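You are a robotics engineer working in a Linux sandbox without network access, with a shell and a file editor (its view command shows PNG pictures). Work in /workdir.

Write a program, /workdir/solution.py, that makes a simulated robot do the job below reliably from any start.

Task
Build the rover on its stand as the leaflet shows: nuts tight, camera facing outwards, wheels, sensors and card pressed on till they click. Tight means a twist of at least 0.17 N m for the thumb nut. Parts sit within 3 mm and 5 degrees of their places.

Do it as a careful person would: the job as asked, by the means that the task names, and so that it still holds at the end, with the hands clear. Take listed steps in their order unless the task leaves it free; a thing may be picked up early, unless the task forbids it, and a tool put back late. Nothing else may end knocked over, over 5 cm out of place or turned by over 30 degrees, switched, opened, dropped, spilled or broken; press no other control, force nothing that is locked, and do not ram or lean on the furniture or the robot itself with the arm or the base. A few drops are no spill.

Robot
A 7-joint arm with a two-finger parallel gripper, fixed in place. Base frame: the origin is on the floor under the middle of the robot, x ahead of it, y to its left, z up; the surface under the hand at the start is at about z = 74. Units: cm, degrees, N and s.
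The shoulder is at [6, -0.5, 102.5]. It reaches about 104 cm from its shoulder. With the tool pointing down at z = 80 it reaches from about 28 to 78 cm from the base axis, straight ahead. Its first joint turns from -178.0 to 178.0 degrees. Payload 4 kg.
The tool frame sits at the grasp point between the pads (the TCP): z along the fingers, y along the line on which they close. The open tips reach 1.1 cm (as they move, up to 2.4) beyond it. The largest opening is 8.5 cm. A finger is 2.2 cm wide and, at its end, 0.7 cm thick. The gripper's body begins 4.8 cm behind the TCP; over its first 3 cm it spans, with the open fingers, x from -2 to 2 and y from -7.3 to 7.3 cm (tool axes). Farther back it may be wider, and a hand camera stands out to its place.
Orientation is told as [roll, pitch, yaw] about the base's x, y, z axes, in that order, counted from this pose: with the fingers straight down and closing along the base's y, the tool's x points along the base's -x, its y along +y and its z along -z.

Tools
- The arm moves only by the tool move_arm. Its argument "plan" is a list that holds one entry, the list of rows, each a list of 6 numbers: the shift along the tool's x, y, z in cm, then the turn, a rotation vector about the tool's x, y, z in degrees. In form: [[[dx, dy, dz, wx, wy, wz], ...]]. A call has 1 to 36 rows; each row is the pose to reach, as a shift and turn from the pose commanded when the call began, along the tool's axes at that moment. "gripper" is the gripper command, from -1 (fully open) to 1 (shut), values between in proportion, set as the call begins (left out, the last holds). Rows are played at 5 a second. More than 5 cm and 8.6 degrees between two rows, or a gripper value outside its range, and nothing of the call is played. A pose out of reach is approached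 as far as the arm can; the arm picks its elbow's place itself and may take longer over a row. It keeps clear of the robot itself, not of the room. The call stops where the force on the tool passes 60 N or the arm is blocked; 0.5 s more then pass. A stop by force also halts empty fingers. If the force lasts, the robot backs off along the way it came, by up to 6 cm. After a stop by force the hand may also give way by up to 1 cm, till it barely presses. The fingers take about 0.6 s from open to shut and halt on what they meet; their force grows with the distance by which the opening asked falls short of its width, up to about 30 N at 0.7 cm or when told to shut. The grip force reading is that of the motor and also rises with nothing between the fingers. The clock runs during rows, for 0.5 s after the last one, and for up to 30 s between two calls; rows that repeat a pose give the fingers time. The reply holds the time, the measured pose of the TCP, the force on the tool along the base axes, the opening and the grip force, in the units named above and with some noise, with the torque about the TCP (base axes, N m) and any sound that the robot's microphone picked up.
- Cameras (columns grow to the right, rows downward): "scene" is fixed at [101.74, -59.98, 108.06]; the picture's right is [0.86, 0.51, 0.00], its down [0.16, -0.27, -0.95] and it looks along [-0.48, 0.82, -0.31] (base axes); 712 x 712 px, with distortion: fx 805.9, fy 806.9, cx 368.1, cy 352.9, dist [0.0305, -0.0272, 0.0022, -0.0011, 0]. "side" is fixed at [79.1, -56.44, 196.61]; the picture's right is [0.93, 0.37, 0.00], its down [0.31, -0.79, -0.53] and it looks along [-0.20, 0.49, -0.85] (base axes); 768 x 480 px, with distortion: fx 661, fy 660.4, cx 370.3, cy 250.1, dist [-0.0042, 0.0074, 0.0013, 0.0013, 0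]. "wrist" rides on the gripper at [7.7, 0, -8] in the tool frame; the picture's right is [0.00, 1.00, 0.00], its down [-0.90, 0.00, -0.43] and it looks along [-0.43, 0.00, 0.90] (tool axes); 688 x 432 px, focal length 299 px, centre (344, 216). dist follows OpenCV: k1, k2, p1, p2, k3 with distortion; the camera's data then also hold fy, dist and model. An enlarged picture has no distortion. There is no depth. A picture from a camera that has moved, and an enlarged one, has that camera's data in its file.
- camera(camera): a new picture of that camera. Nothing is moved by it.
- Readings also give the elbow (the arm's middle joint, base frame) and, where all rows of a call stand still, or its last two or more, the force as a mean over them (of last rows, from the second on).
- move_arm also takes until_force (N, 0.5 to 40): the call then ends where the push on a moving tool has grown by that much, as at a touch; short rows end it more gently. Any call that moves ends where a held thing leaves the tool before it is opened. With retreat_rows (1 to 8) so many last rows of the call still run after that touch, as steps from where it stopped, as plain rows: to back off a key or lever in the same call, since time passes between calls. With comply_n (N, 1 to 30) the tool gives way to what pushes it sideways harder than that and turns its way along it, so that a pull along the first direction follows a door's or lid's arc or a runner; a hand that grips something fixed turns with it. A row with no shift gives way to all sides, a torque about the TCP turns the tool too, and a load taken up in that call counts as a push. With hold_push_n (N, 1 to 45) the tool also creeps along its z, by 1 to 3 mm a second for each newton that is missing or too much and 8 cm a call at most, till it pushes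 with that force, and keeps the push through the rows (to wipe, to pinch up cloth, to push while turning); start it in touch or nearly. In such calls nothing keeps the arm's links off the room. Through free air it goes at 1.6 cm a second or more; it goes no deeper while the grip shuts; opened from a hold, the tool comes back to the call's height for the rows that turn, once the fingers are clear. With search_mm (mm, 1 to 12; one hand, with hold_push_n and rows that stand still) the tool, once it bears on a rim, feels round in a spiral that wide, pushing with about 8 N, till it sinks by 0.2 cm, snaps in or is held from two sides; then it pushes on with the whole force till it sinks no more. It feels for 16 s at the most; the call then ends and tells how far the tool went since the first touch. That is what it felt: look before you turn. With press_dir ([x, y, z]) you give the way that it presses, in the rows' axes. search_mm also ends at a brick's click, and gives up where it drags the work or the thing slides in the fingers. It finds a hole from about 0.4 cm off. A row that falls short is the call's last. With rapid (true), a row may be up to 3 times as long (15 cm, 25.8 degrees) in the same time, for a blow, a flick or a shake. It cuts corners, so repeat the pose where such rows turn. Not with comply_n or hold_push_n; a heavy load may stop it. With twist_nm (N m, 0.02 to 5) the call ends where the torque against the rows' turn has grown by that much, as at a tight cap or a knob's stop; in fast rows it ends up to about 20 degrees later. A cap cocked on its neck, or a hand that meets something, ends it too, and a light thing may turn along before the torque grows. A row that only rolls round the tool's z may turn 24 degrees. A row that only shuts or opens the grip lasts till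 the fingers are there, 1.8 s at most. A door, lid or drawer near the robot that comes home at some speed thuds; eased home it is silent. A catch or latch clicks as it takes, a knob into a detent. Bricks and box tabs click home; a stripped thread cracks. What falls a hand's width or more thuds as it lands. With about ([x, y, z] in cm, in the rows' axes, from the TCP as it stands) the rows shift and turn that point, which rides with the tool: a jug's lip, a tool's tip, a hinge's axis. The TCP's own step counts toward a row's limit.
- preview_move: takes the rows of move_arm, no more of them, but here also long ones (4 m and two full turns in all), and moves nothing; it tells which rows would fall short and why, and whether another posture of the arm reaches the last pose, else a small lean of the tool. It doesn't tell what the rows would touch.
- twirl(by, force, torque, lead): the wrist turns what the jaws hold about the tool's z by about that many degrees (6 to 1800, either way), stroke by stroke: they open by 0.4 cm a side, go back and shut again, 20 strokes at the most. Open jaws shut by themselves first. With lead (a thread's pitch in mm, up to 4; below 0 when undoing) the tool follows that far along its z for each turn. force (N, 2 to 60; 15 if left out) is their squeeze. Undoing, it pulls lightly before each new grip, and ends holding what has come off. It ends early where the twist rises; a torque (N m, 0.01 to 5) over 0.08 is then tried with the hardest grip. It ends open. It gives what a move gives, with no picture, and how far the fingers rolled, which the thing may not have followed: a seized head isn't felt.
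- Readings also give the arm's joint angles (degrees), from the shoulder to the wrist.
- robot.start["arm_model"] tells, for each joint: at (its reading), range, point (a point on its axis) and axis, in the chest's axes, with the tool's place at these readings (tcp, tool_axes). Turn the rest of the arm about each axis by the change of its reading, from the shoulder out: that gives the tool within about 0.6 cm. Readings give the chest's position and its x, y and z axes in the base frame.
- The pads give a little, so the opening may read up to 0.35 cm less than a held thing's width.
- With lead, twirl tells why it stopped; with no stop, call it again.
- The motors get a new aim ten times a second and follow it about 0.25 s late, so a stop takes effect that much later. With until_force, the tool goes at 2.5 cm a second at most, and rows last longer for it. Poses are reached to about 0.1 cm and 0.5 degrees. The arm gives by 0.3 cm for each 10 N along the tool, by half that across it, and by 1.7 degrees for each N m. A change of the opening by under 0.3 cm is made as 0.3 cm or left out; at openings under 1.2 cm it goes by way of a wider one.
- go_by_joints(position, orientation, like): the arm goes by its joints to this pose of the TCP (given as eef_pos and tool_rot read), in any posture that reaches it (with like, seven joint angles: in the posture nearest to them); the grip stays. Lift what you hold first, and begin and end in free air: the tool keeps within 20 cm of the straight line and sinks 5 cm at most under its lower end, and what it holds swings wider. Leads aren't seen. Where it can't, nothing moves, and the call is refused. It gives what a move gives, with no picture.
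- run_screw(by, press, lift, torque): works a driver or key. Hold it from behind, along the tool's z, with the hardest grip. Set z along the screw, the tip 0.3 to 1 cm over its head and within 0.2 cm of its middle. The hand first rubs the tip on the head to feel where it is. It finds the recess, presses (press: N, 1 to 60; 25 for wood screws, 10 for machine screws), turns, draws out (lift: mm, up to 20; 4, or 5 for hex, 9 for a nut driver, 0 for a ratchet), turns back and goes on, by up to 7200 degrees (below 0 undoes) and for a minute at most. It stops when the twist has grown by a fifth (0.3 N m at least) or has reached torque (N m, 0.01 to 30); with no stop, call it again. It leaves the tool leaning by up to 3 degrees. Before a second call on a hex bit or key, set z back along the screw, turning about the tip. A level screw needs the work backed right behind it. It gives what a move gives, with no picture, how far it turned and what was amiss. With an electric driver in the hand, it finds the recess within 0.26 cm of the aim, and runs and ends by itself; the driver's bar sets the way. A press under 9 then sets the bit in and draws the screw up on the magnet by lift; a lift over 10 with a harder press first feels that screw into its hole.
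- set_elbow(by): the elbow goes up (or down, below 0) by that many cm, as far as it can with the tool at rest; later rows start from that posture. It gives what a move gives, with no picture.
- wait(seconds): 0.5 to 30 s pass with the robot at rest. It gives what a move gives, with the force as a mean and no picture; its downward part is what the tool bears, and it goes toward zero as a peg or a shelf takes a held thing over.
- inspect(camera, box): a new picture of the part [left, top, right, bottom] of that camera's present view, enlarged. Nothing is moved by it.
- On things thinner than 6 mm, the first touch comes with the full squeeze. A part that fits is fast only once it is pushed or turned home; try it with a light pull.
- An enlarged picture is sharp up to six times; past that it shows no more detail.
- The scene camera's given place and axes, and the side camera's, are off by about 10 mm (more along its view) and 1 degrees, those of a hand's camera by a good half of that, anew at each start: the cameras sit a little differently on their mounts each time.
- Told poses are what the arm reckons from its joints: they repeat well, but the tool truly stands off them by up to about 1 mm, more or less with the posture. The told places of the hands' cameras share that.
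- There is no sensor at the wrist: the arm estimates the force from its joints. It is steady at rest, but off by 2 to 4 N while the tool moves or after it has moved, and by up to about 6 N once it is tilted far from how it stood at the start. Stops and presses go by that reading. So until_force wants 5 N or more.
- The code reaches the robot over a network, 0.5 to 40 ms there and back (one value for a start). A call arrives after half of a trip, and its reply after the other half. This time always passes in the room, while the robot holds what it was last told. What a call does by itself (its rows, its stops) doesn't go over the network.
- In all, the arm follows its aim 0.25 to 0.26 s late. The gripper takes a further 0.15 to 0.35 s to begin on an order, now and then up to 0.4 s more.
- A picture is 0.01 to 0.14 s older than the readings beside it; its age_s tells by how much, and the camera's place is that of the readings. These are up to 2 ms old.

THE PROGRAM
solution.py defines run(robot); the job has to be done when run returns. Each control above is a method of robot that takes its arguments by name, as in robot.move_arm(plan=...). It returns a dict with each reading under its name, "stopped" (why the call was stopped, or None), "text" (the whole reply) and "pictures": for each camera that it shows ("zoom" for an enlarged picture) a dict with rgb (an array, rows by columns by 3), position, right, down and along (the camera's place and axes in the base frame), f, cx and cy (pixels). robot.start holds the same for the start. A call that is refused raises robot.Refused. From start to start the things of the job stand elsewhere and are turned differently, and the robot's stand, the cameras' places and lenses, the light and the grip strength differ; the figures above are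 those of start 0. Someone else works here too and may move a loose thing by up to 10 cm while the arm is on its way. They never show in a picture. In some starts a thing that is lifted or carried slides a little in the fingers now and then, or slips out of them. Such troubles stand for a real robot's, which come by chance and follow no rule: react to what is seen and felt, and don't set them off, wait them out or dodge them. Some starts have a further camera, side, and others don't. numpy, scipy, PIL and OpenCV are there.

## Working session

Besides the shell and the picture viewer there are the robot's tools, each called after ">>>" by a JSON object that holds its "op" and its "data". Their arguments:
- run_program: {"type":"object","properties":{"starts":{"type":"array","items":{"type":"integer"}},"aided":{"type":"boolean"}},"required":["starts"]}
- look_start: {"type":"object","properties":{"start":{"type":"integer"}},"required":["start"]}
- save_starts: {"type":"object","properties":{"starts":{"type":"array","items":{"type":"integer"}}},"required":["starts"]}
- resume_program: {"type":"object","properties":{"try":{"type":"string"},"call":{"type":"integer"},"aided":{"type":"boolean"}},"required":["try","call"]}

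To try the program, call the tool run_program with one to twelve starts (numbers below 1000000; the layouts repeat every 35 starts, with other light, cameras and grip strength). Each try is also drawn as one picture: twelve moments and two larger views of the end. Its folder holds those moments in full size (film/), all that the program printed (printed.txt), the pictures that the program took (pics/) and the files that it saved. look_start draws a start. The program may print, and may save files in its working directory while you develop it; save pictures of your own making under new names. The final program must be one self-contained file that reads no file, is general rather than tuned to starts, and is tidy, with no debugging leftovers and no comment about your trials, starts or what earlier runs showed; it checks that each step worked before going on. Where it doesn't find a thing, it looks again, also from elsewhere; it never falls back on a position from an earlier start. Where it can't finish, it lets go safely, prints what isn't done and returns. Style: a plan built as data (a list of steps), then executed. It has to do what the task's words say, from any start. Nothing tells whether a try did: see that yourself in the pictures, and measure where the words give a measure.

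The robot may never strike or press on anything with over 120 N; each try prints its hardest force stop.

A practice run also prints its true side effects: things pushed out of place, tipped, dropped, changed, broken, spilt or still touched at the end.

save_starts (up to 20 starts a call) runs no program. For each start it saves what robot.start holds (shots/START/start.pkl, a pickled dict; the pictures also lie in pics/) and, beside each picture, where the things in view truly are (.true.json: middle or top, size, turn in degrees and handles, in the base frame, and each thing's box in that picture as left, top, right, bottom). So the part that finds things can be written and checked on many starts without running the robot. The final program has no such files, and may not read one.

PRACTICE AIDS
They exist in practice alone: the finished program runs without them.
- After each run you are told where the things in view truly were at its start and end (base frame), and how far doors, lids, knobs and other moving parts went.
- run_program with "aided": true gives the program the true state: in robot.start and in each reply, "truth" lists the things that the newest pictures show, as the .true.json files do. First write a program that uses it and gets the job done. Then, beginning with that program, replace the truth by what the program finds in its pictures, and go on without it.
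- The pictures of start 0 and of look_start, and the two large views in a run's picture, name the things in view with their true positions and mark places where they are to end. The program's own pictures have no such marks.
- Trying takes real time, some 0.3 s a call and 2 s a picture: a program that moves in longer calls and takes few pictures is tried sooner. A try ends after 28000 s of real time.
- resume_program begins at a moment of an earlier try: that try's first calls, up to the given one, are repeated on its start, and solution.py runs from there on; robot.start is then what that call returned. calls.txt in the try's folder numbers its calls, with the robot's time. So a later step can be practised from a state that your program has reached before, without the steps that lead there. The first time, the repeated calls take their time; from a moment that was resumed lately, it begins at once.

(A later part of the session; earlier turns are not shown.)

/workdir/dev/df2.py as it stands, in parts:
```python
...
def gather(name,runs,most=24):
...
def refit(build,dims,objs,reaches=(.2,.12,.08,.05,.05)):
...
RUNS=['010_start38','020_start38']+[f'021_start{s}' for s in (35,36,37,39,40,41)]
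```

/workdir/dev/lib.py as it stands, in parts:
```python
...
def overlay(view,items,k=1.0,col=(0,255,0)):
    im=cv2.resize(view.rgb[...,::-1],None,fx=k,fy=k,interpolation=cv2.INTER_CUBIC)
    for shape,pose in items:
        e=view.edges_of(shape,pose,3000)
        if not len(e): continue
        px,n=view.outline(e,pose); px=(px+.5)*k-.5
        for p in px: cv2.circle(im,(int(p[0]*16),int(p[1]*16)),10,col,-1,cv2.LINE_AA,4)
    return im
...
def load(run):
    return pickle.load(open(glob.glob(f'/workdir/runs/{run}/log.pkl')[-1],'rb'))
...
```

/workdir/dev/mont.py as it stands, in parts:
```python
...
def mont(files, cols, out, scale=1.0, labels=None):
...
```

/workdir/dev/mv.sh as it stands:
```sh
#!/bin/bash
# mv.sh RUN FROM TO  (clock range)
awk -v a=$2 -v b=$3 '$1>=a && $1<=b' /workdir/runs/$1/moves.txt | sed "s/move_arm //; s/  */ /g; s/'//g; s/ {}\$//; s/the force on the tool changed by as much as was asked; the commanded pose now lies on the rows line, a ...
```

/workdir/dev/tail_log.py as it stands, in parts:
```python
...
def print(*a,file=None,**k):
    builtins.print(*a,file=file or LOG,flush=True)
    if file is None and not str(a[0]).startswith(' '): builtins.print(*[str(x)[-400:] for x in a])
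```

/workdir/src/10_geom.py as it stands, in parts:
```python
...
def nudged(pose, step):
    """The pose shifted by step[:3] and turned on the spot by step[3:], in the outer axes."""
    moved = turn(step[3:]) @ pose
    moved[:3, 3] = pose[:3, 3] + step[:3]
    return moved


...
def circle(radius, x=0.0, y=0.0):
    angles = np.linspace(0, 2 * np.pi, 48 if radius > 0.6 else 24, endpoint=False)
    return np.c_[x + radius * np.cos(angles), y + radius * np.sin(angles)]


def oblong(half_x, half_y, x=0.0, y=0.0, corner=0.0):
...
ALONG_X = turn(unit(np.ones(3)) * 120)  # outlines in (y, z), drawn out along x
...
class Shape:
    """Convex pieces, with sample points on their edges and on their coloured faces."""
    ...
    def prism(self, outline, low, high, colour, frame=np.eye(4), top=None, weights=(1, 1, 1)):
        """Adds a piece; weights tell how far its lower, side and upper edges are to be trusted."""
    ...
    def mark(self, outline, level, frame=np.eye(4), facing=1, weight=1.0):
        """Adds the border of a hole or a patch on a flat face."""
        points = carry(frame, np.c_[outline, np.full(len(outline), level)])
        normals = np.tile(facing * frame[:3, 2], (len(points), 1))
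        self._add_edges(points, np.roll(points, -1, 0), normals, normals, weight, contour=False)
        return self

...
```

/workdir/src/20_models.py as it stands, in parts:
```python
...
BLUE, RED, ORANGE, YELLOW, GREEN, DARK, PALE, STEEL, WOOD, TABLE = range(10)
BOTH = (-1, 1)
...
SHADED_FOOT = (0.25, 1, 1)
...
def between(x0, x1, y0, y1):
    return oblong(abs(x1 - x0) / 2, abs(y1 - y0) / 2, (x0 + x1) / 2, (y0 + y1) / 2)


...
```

View /tmp/a.png

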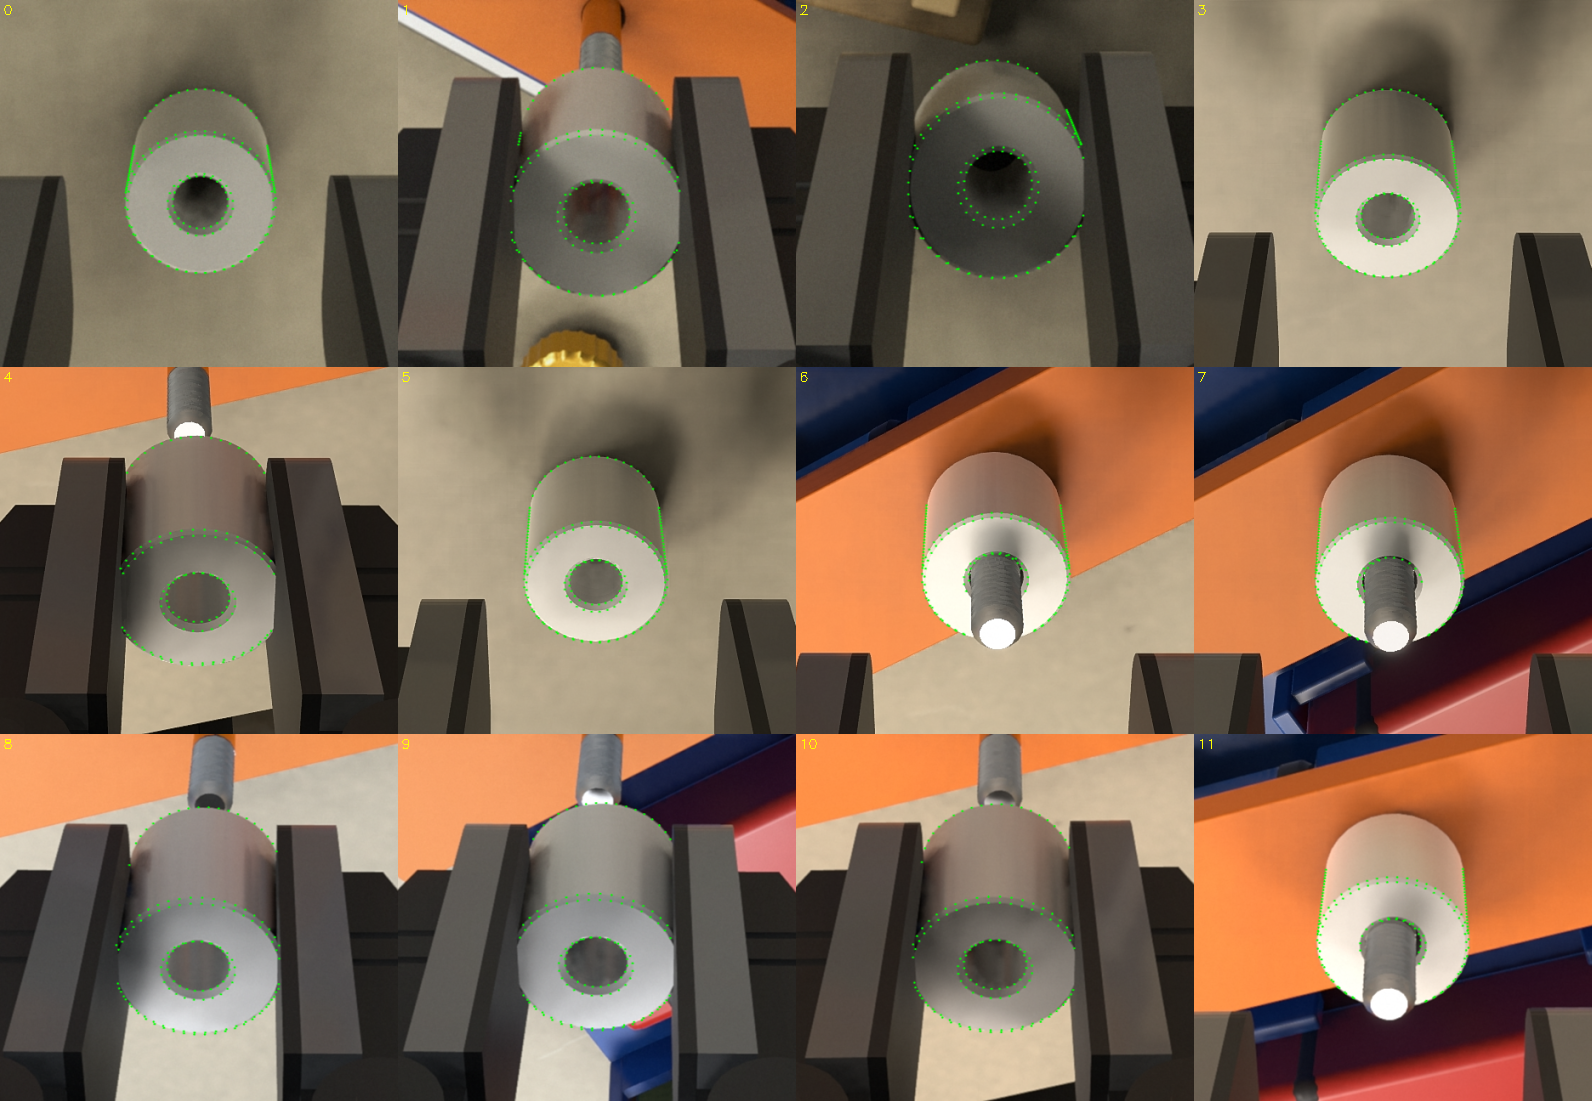

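```bash
cd /workdir/dev; cat > t1.py <<'EOF'
from df2 import *
def lidar(rb,b0,b1,rw,rt,t0,t1,rm,zm):
    s=Shape(0.12).prism(circle(.79),0,b0,DARK).prism(circle(rb),b0,b1,DARK).prism(circle(rt),t0,t1,DARK)
    return s.prism(circle(rw),b1,t0,DARK,weights=(.3,1,0)).mark(circle(rm),zm,weight=.5)
def clamp(a,b,lo,hi,rh,zh,a2,b2,z2):
    shape = Shape(0.15).prism(oblong(a, b, corner=0.3), lo, hi, ORANGE)
    shape.mark(circle(rh), max(zh,hi-.02), weight=2).mark(oblong(a2,b2,corner=.25),max(z2,hi-.02),weight=.5)
    for end, side in itertools.product(BOTH, BOTH):
        shape.prism(between(end * 3.32, end * 4.8, side * 1.17, side * 1.43), 0, 0.4, ORANGE, weights=(0.5, 1, 0))
    return shape
def motor(a,b,lo,hi,r,zc,x0,x1,x2,x3):
    shape = Shape(0.1).prism(oblong(a, b), lo, hi, YELLOW)
    for radius, start, end, colour in ((r, x0, x1, DARK), (r, x1, -a, STEEL),(0.4, a, x2, STEEL), (0.25, x2, x3, STEEL)):
        shape.prism(circle(radius, 0, zc), start, end, colour, ALONG_X, weights=(0.7, 1, 0.7))
    return shape
def camera(a,b,lo,hi,r,zc,x1):
    shape = Shape(0.1).prism(oblong(a, b, corner=0.25), lo, hi, PALE)
    return shape.prism(circle(0.48), 0, lo, DARK).prism(circle(r, 0, zc), a, x1, DARK, ALONG_X)
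def wheel(r,lo,hi,ry,hy,r1,z1,r2,z2):
    shape = Shape(0.15).prism(circle(r), lo, hi, DARK).prism(circle(ry), 0.02, hy, YELLOW, weights=(1.5, 0, 1.5))
    return shape.mark(circle(r1), max(z1,hy-.02)).mark(circle(r2), max(z2,hy-.02))
def nut(r,lo,hi,rh,zh):
    shape = Shape(0.08).prism(circle(0.89), 0, lo, YELLOW, weights=(0.5, 0.5, 0.5)).prism(circle(r), lo, hi, YELLOW)
    return shape.mark(circle(rh), max(zh,hi-.02), weight=2)
def battery(a,b,lo,hi,x,w,b2,h2):
    shape = Shape(0.15).prism(oblong(a, b, corner=0.2), lo, hi, RED, weights=SHADED_FOOT)
    for end in BOTH: shape.prism(oblong(w, b2, end * x), 0.02, h2, STEEL)
    return shape
ims=[]
for n,f,d in (('lidar',lidar,dict(rb=2.1,b0=1.12,b1=2.38,rw=1.9,rt=2.08,t0=3.37,t1=3.8,rm=1.88,zm=3.95)),('clamp',clamp,dict(a=4.8,b=1.45,lo=.4,hi=1.2,rh=.34,zh=1.21,a2=4.76,b2=1.41,z2=1.24)),
    ('motor',motor,dict(a=.885,b=1.07,lo=.03,hi=2.17,r=1.1,zc=1.1,x0=-3.1,x1=-2.7,x2=1.47,x3=2.43)),('camera',camera,dict(a=.9,b=1.79,lo=1.25,hi=3.1,r=.735,zc=2.2,x1=1.42)),
    ('wheel',wheel,dict(r=2.78,lo=.2,hi=1.6,ry=1.95,hy=1.78,r1=1.8,z1=1.78,r2=.655,z2=1.8)),('thumb nut',nut,dict(r=1.23,lo=.45,hi=1.22,rh=.33,zh=1.24)),('battery',battery,dict(a=3.56,b=1.6,lo=.06,hi=2.12,x=2.4,w=.13,b2=1.64,h2=2.18))):
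    print(n); o=gather(n,RUNS,20); sh=refit(f,d,o)
    for j in np.linspace(0,len(o)-1,4 if n in('lidar','motor') else 2).astype(int): ims.append(overlay(o[j]['views'][-1],[(sh,nudged(o[j]['pose'],o[j]['d']))])[:,110:578])
mont(ims,6,'/tmp/a.png',.62)
EOF
time python t1.py
```

```text
lidar
rb=2.136 b0=1.115 b1=2.436 rw=1.965 rt=2.055 t0=3.272 t1=3.742 rm=1.893 zm=3.986
pick [(0.21, -0.0), (0.48, -0.0)]
check_grasp [(0.53, 0.01), (0.47, -0.01)]
verify [(0.56, 0.0), (0.5, 0.0)]
clamp
a=4.798 b=1.449 lo=0.455 hi=1.235 rh=0.334 zh=1.259 a2=4.793 b2=1.448 z2=1.235
pick [(0.81, -0.0), (0.85, 0.0), (0.84, 0.0), (0.87, -0.0), (0.83, 0.0), (0.84, -0.0), (0.83, 0.0), (0.87, 0.0)]
check_grasp [(0.74, 0.02), (0.75, 0.01), (0.82, 0.01), (0.8, 0.01), (0.79, 0.02), (0.8, -0.01)]
verify [(0.89, 0.0), (0.84, 0.0), (0.83, 0.0), (0.84, 0.0), (0.83, 0.0), (0.84, 0.0)]
motor
a=0.877 b=1.083 lo=0.042 hi=2.132 r=1.103 zc=1.112 x0=-3.052 x1=-2.722 x2=1.439 x3=2.441
pick [(0.58, 0.0), (0.72, 0.0), (0.66, -0.0), (0.69, 0.0), (0.67, 0.0), (0.67, 0.0)]
check_grasp [(0.62, 0.0), (0.7, 0.0), (0.77, 0.0), (0.73, 0.01), (0.69, 0.01), (0.71, -0.0), (0.76, 0.01), (0.72, -0.01)]
verify [(0.64, -0.0), (0.72, -0.0), (0.72, 0.0), (0.72, 0.0), (0.69, -0.0), (0.68, -0.0)]
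camera
a=0.893 b=1.786 lo=1.326 hi=3.140 r=0.742 zc=2.208 x1=1.404
pick [(0.61, 0.0), (0.73, -0.0), (0.73, -0.0), (0.72, -0.0), (0.73, -0.0), (0.73, -0.0), (0.64, 0.01)]
check_grasp [(0.53, -0.01), (0.64, 0.01)]
verify [(0.64, 0.0), (0.76, 0.0)]
wheel
r=2.804 lo=0.196 hi=1.589 ry=1.996 hy=1.780 r1=1.797 z1=1.754 r2=0.659 z2=1.811
pick [(0.62, -0.0), (0.57, -0.0), (0.65, 0.0), (0.65, 0.0), (0.73, 0.0), (0.73, 0.0), (0.72, -0.0), (0.72, -0.0)]
check_grasp [(0.65, 0.0), (0.63, -0.02), (0.61, -0.01), (0.62, -0.01), (0.71, 0.01), (0.71, -0.0), (0.72, -0.0)]
verify [(0.61, 0.02), (0.62, 0.01), (0.7, 0.01), (0.69, 0.0), (0.69, 0.0)]
thumb nut
r=1.225 lo=0.563 hi=1.298 rh=0.331 zh=1.291
pick [(0.75, 0.0), (0.76, 0.0), (0.76, -0.0), (0.71, 0.0), (0.75, 0.0), (0.75, 0.0)]
check_grasp [(0.8, 0.0), (0.73, 0.02), (0.77, 0.01), (0.75, 0.01), (0.79, -0.0), (0.73, 0.0)]
verify [(0.79, 0.0), (0.79, -0.0), (0.79, -0.0), (0.73, 0.0)]
battery
a=3.555 b=1.625 lo=0.271 hi=2.101 x=2.413 w=0.128 b2=1.620 h2=2.204
pick [(0.73, 0.0), (0.73, 0.0), (0.73, -0.0), (0.8, -0.0), (0.76, -0.0), (0.72, -0.0)]
check_grasp [(0.72, 0.02), (0.61, 0.01), (0.7, -0.01), (0.7, 0.01), (0.66, 0.0), (0.64, 0.01), (0.74, 0.01)]
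verify [(0.75, 0.0), (0.77, 0.0), (0.81, 0.0), (0.78, 0.0), (0.77, -0.0), (0.8, 0.0), (0.8, 0.0)]
real	0m25.345s
user	0m22.457s
sys	0m2.618s
```

View /tmp/a.png

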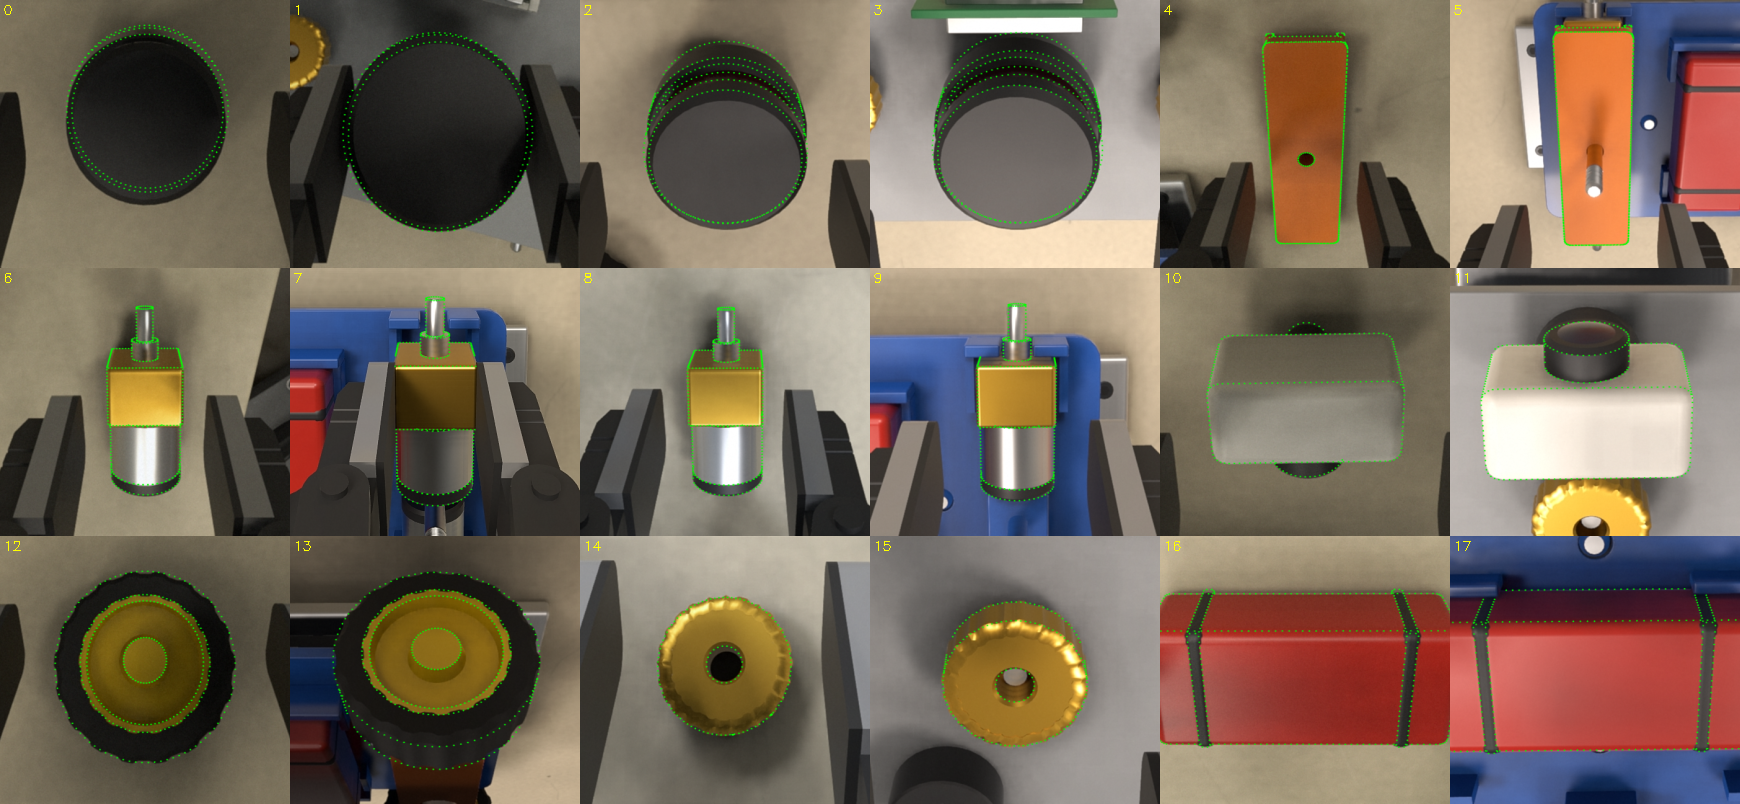

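```bash
cd /workdir; python - <<'EOF'
import re,numpy as np
for s in (35,39,41):
    J=np.array([[int(x) for x in m.split(',')] for m in re.findall(r' j \[([^\]]*)\]',open(f'runs/021_start{s}/moves.txt').read())])
    print(s,J.min(0),J.max(0),J[::len(J)//25,2])
import pickle
print(pickle.load(open('shots/0/start.pkl','rb'))['arm_model']['range'])
EOF
grep -n "def spacer_shape" -A3 src/20_models.py; grep -c mishaps src/*.py; bash dev/mv.sh 021_start41 750 960 | grep -v -E "travel|trim|grip " | cut -c1-170 | head -30
```

```text
35 [ -19  -12  -59   38  -42   16 -141] [ 68  68  45 132  46  80 138] [ -2  12  -3 -12 -17  -1  22  17 -56 -50 -53  16   9 -47 -47   6   6  -6
 -15 -15  -8 -10   0  -7 -16 -33]
39 [  -8  -11  -35   20  -38  -25 -149] [ 78  86  38 114  42  88 102] [ -1 -17 -12  34  20 -23  34  31 -25  25  19   1   5   4 -30  16  11 -22
   2   0   2 -19   2 -31 -32 -32]
41 [ -30  -12  -38   28  -42  -27 -175] [ 84  67  56 133  41 100 101] [ -2 -13  -8  33 -34  23 -27  37  32  24  10   6 -11   1   0  -5  35  27
  25 -10 -10  10 -16  22   8]
[[-175.0, 175.0], [-126.0, 126.0], [-175.0, 175.0], [2.0, 145.0], [-175.0, 175.0], [-117.0, 117.0], [-175.0, 175.0]]
90:def spacer_shape():
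91-    shape = Shape(0.08).prism(circle(0.9), 0.04, 1.76, PALE)
92-    return shape.mark(circle(0.345), 1.77, weight=1.5).mark(circle(0.345), 0.03, facing=-1, weight=1.5)
93-
src/10_geom.py:0
src/20_models.py:0
src/30_vision.py:0
src/35_search.py:0
src/40_arm.py:0
src/50_bench.py:0
src/60_hand.py:0
src/70_steps.py:0
750.4 verify {plan: 2} err [ 0.02 -0.01 0.04 0. 0. 0. ] F [0.5, -0.6, -0.5] w 3.64 0.1
767.3 pick {plan: 1} err [ 0.13 0.02 0.14 -0.19 0.02 -0.13] F [-0.3, -0.1, 0.1] w 3.32 0.0
768.9 pick {plan: 5, until_force: 6} err [ 0.11 0.06 0.03 -0.18 0.12 -0.03] F [-0.1, -0.3, -0.3] w 3.32 0.2
772.4 pick {plan: 3} err [ 0.01 0.03 0.01 -0.03 -0.4 -0.08] F [-0.5, 1.3, 0.2] w 2.48 40.3
777.0 put_down {plan: 4} err [-0.06 0.04 -0. 0.1 -0.27 0.18] F [-0.4, -0.7, 0.4] w 2.48 39.8
778.3 put_down {plan: 4, until_force: 5} err [-0.02 0.04 0.03 0.1 -0.27 0.18] F [-0.2, -0.4, 1.4] w 2.48 39.4
781.3 lift_off {plan: 5} err [-0.01 -0.02 0.01 0.1 -0.27 0.08] F [-1.1, -0.4, -0.7] w 3.35 0.1
789.0 pick {plan: 1} err [ 0. 0.03 0.03 0.17 -0.07 0.13] F [-1.2, -0.9, 0.4] w 3.32 0.0
790.5 pick {plan: 5, until_force: 6} err [ 0.03 -0.01 0.01 0.17 -0.07 0.13] F [-0.9, -0.6, 0.2] w 3.32 0.1
793.1 pick {plan: 3} err [-0.02 -0.05 0.05 0.2 -0.17 0.13] F [-0.6, -0.4, -1.2] w 2.48 39.1
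800.1 line_up {plan: 3, until_force: 6} err [-0.06 -0.02 0.03 0.05 -0.03 -0.15] F [-0.6, -0.4, 0.6] w 2.48 39.0
803.3 screw {plan: 11, until_force: 5} err [ 0.04 0.02 0.56 0.05 -0.13 0.35] F [-0.7, -1.1, 1.3] w 2.48 39.4 {stopped: "stopped in row 9: FORCE"}
806.8 screw {plan: 15, twist_nm: 0.4} err [ 0.03 0.04 0.06 0.1 -0.31 -0.05] F [2.5, 0.6, 4.3] w 2.48 38.9
811.2 screw {plan: 12} err [-0.05 -0.02 0.02 -0.1 0.22 0.07] F [-0.9, -0.7, -0.8] w 3.35 0.1
825.3 screw twirl {by: 90, force: 20, torque: 0.33, lead: 1} err [0. 0. 0. 0. 0. 0.] F [-0.4, -1.6, 0.8] w 3.6 0.0 {fingers rolled: 90.0, strokes: 2}
826.8 screw {plan: 5} err [ 0.03 -0.01 0.07 0.01 -0.08 -0.03] F [-0.4, -0.7, -0.4] w 3.6 0.1
840.6 screw twirl {by: 90, force: 20, torque: 0.33, lead: 1} err [0. 0. 0. 0. 0. 0.] F [0.3, -0.7, -0.2] w 3.6 0.1 {fingers rolled: 90.0, strokes: 2}
842.1 screw {plan: 5} err [ 0.02 -0.01 0.08 0.2 0.12 -0.03] F [0.0, -0.8, 1.3] w 3.6 0.1
855.8 screw twirl {by: 90, force: 20, torque: 0.33, lead: 1} err [0. 0. 0. 0. 0. 0.] F [-0.9, -0.7, 0.1] w 3.6 0.1 {fingers rolled: 90.0, strokes: 2}
857.4 screw {plan: 5} err [ 0.05 -0.06 0.03 0.01 -0.18 -0.23] F [0.4, -0.9, 0.4] w 3.6 0.1
871.1 screw twirl {by: 90, force: 20, torque: 0.33, lead: 1} err [0. 0. 0. 0. 0. 0.] F [0.1, -1.1, 0.1] w 3.6 0.1 {fingers rolled: 90.0, strokes: 2}
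872.6 screw {plan: 5} err [-0.04 0.04 0.03 0.01 -0.28 0.17] F [0.8, 0.3, 0.7] w 3.6 0.0
886.7 screw twirl {by: 90, force: 20, torque: 0.33, lead: 1} err [0. 0. 0. 0. 0. 0.] F [0.6, -1.6, 0.1] w 3.6 0.1 {fingers rolled: 90.0, strokes: 2}
888.2 screw {plan: 5} err [ 0.01 -0. 0.01 -0.09 0.02 -0.13] F [-1.2, -1.6, 0.2] w 3.6 0.1
902.5 screw twirl {by: 90, force: 20, torque: 0.33, lead: 1} err [0. 0. 0. 0. 0. 0.] F [-0.2, -2.0, -0.8] w 3.6 0.1 {fingers rolled: 90.0, strokes: 2}
904.1 screw {plan: 5} err [ 0.04 0.02 0.01 0.01 -0.08 -0.23] F [0.0, -1.4, 0.7] w 3.6 0.0
918.1 screw twirl {by: 90, force: 20, torque: 0.33, lead: 1} err [0. 0. 0. 0. 0. 0.] F [-0.6, -0.8, 0.3] w 3.6 0.1 {fingers rolled: 90.0, strokes: 2}
919.6 screw {plan: 5} err [-0. 0.02 -0.04 -0.09 0.02 0.07] F [-0.3, -1.3, 1.1] w 3.6 0.1
934.0 screw twirl {by: 90, force: 20, torque: 0.33, lead: 1} err [0. 0. 0. 0. 0. 0.] F [-1.3, -1.3, 0.8] w 3.6 0.1 {fingers rolled: 90.0, strokes: 2}
935.5 screw {plan: 5} err [-0.02 -0.03 0.03 -0.09 -0.08 -0.03] F [-0.5, -1.0, -0.2] w 3.6 0.1
```

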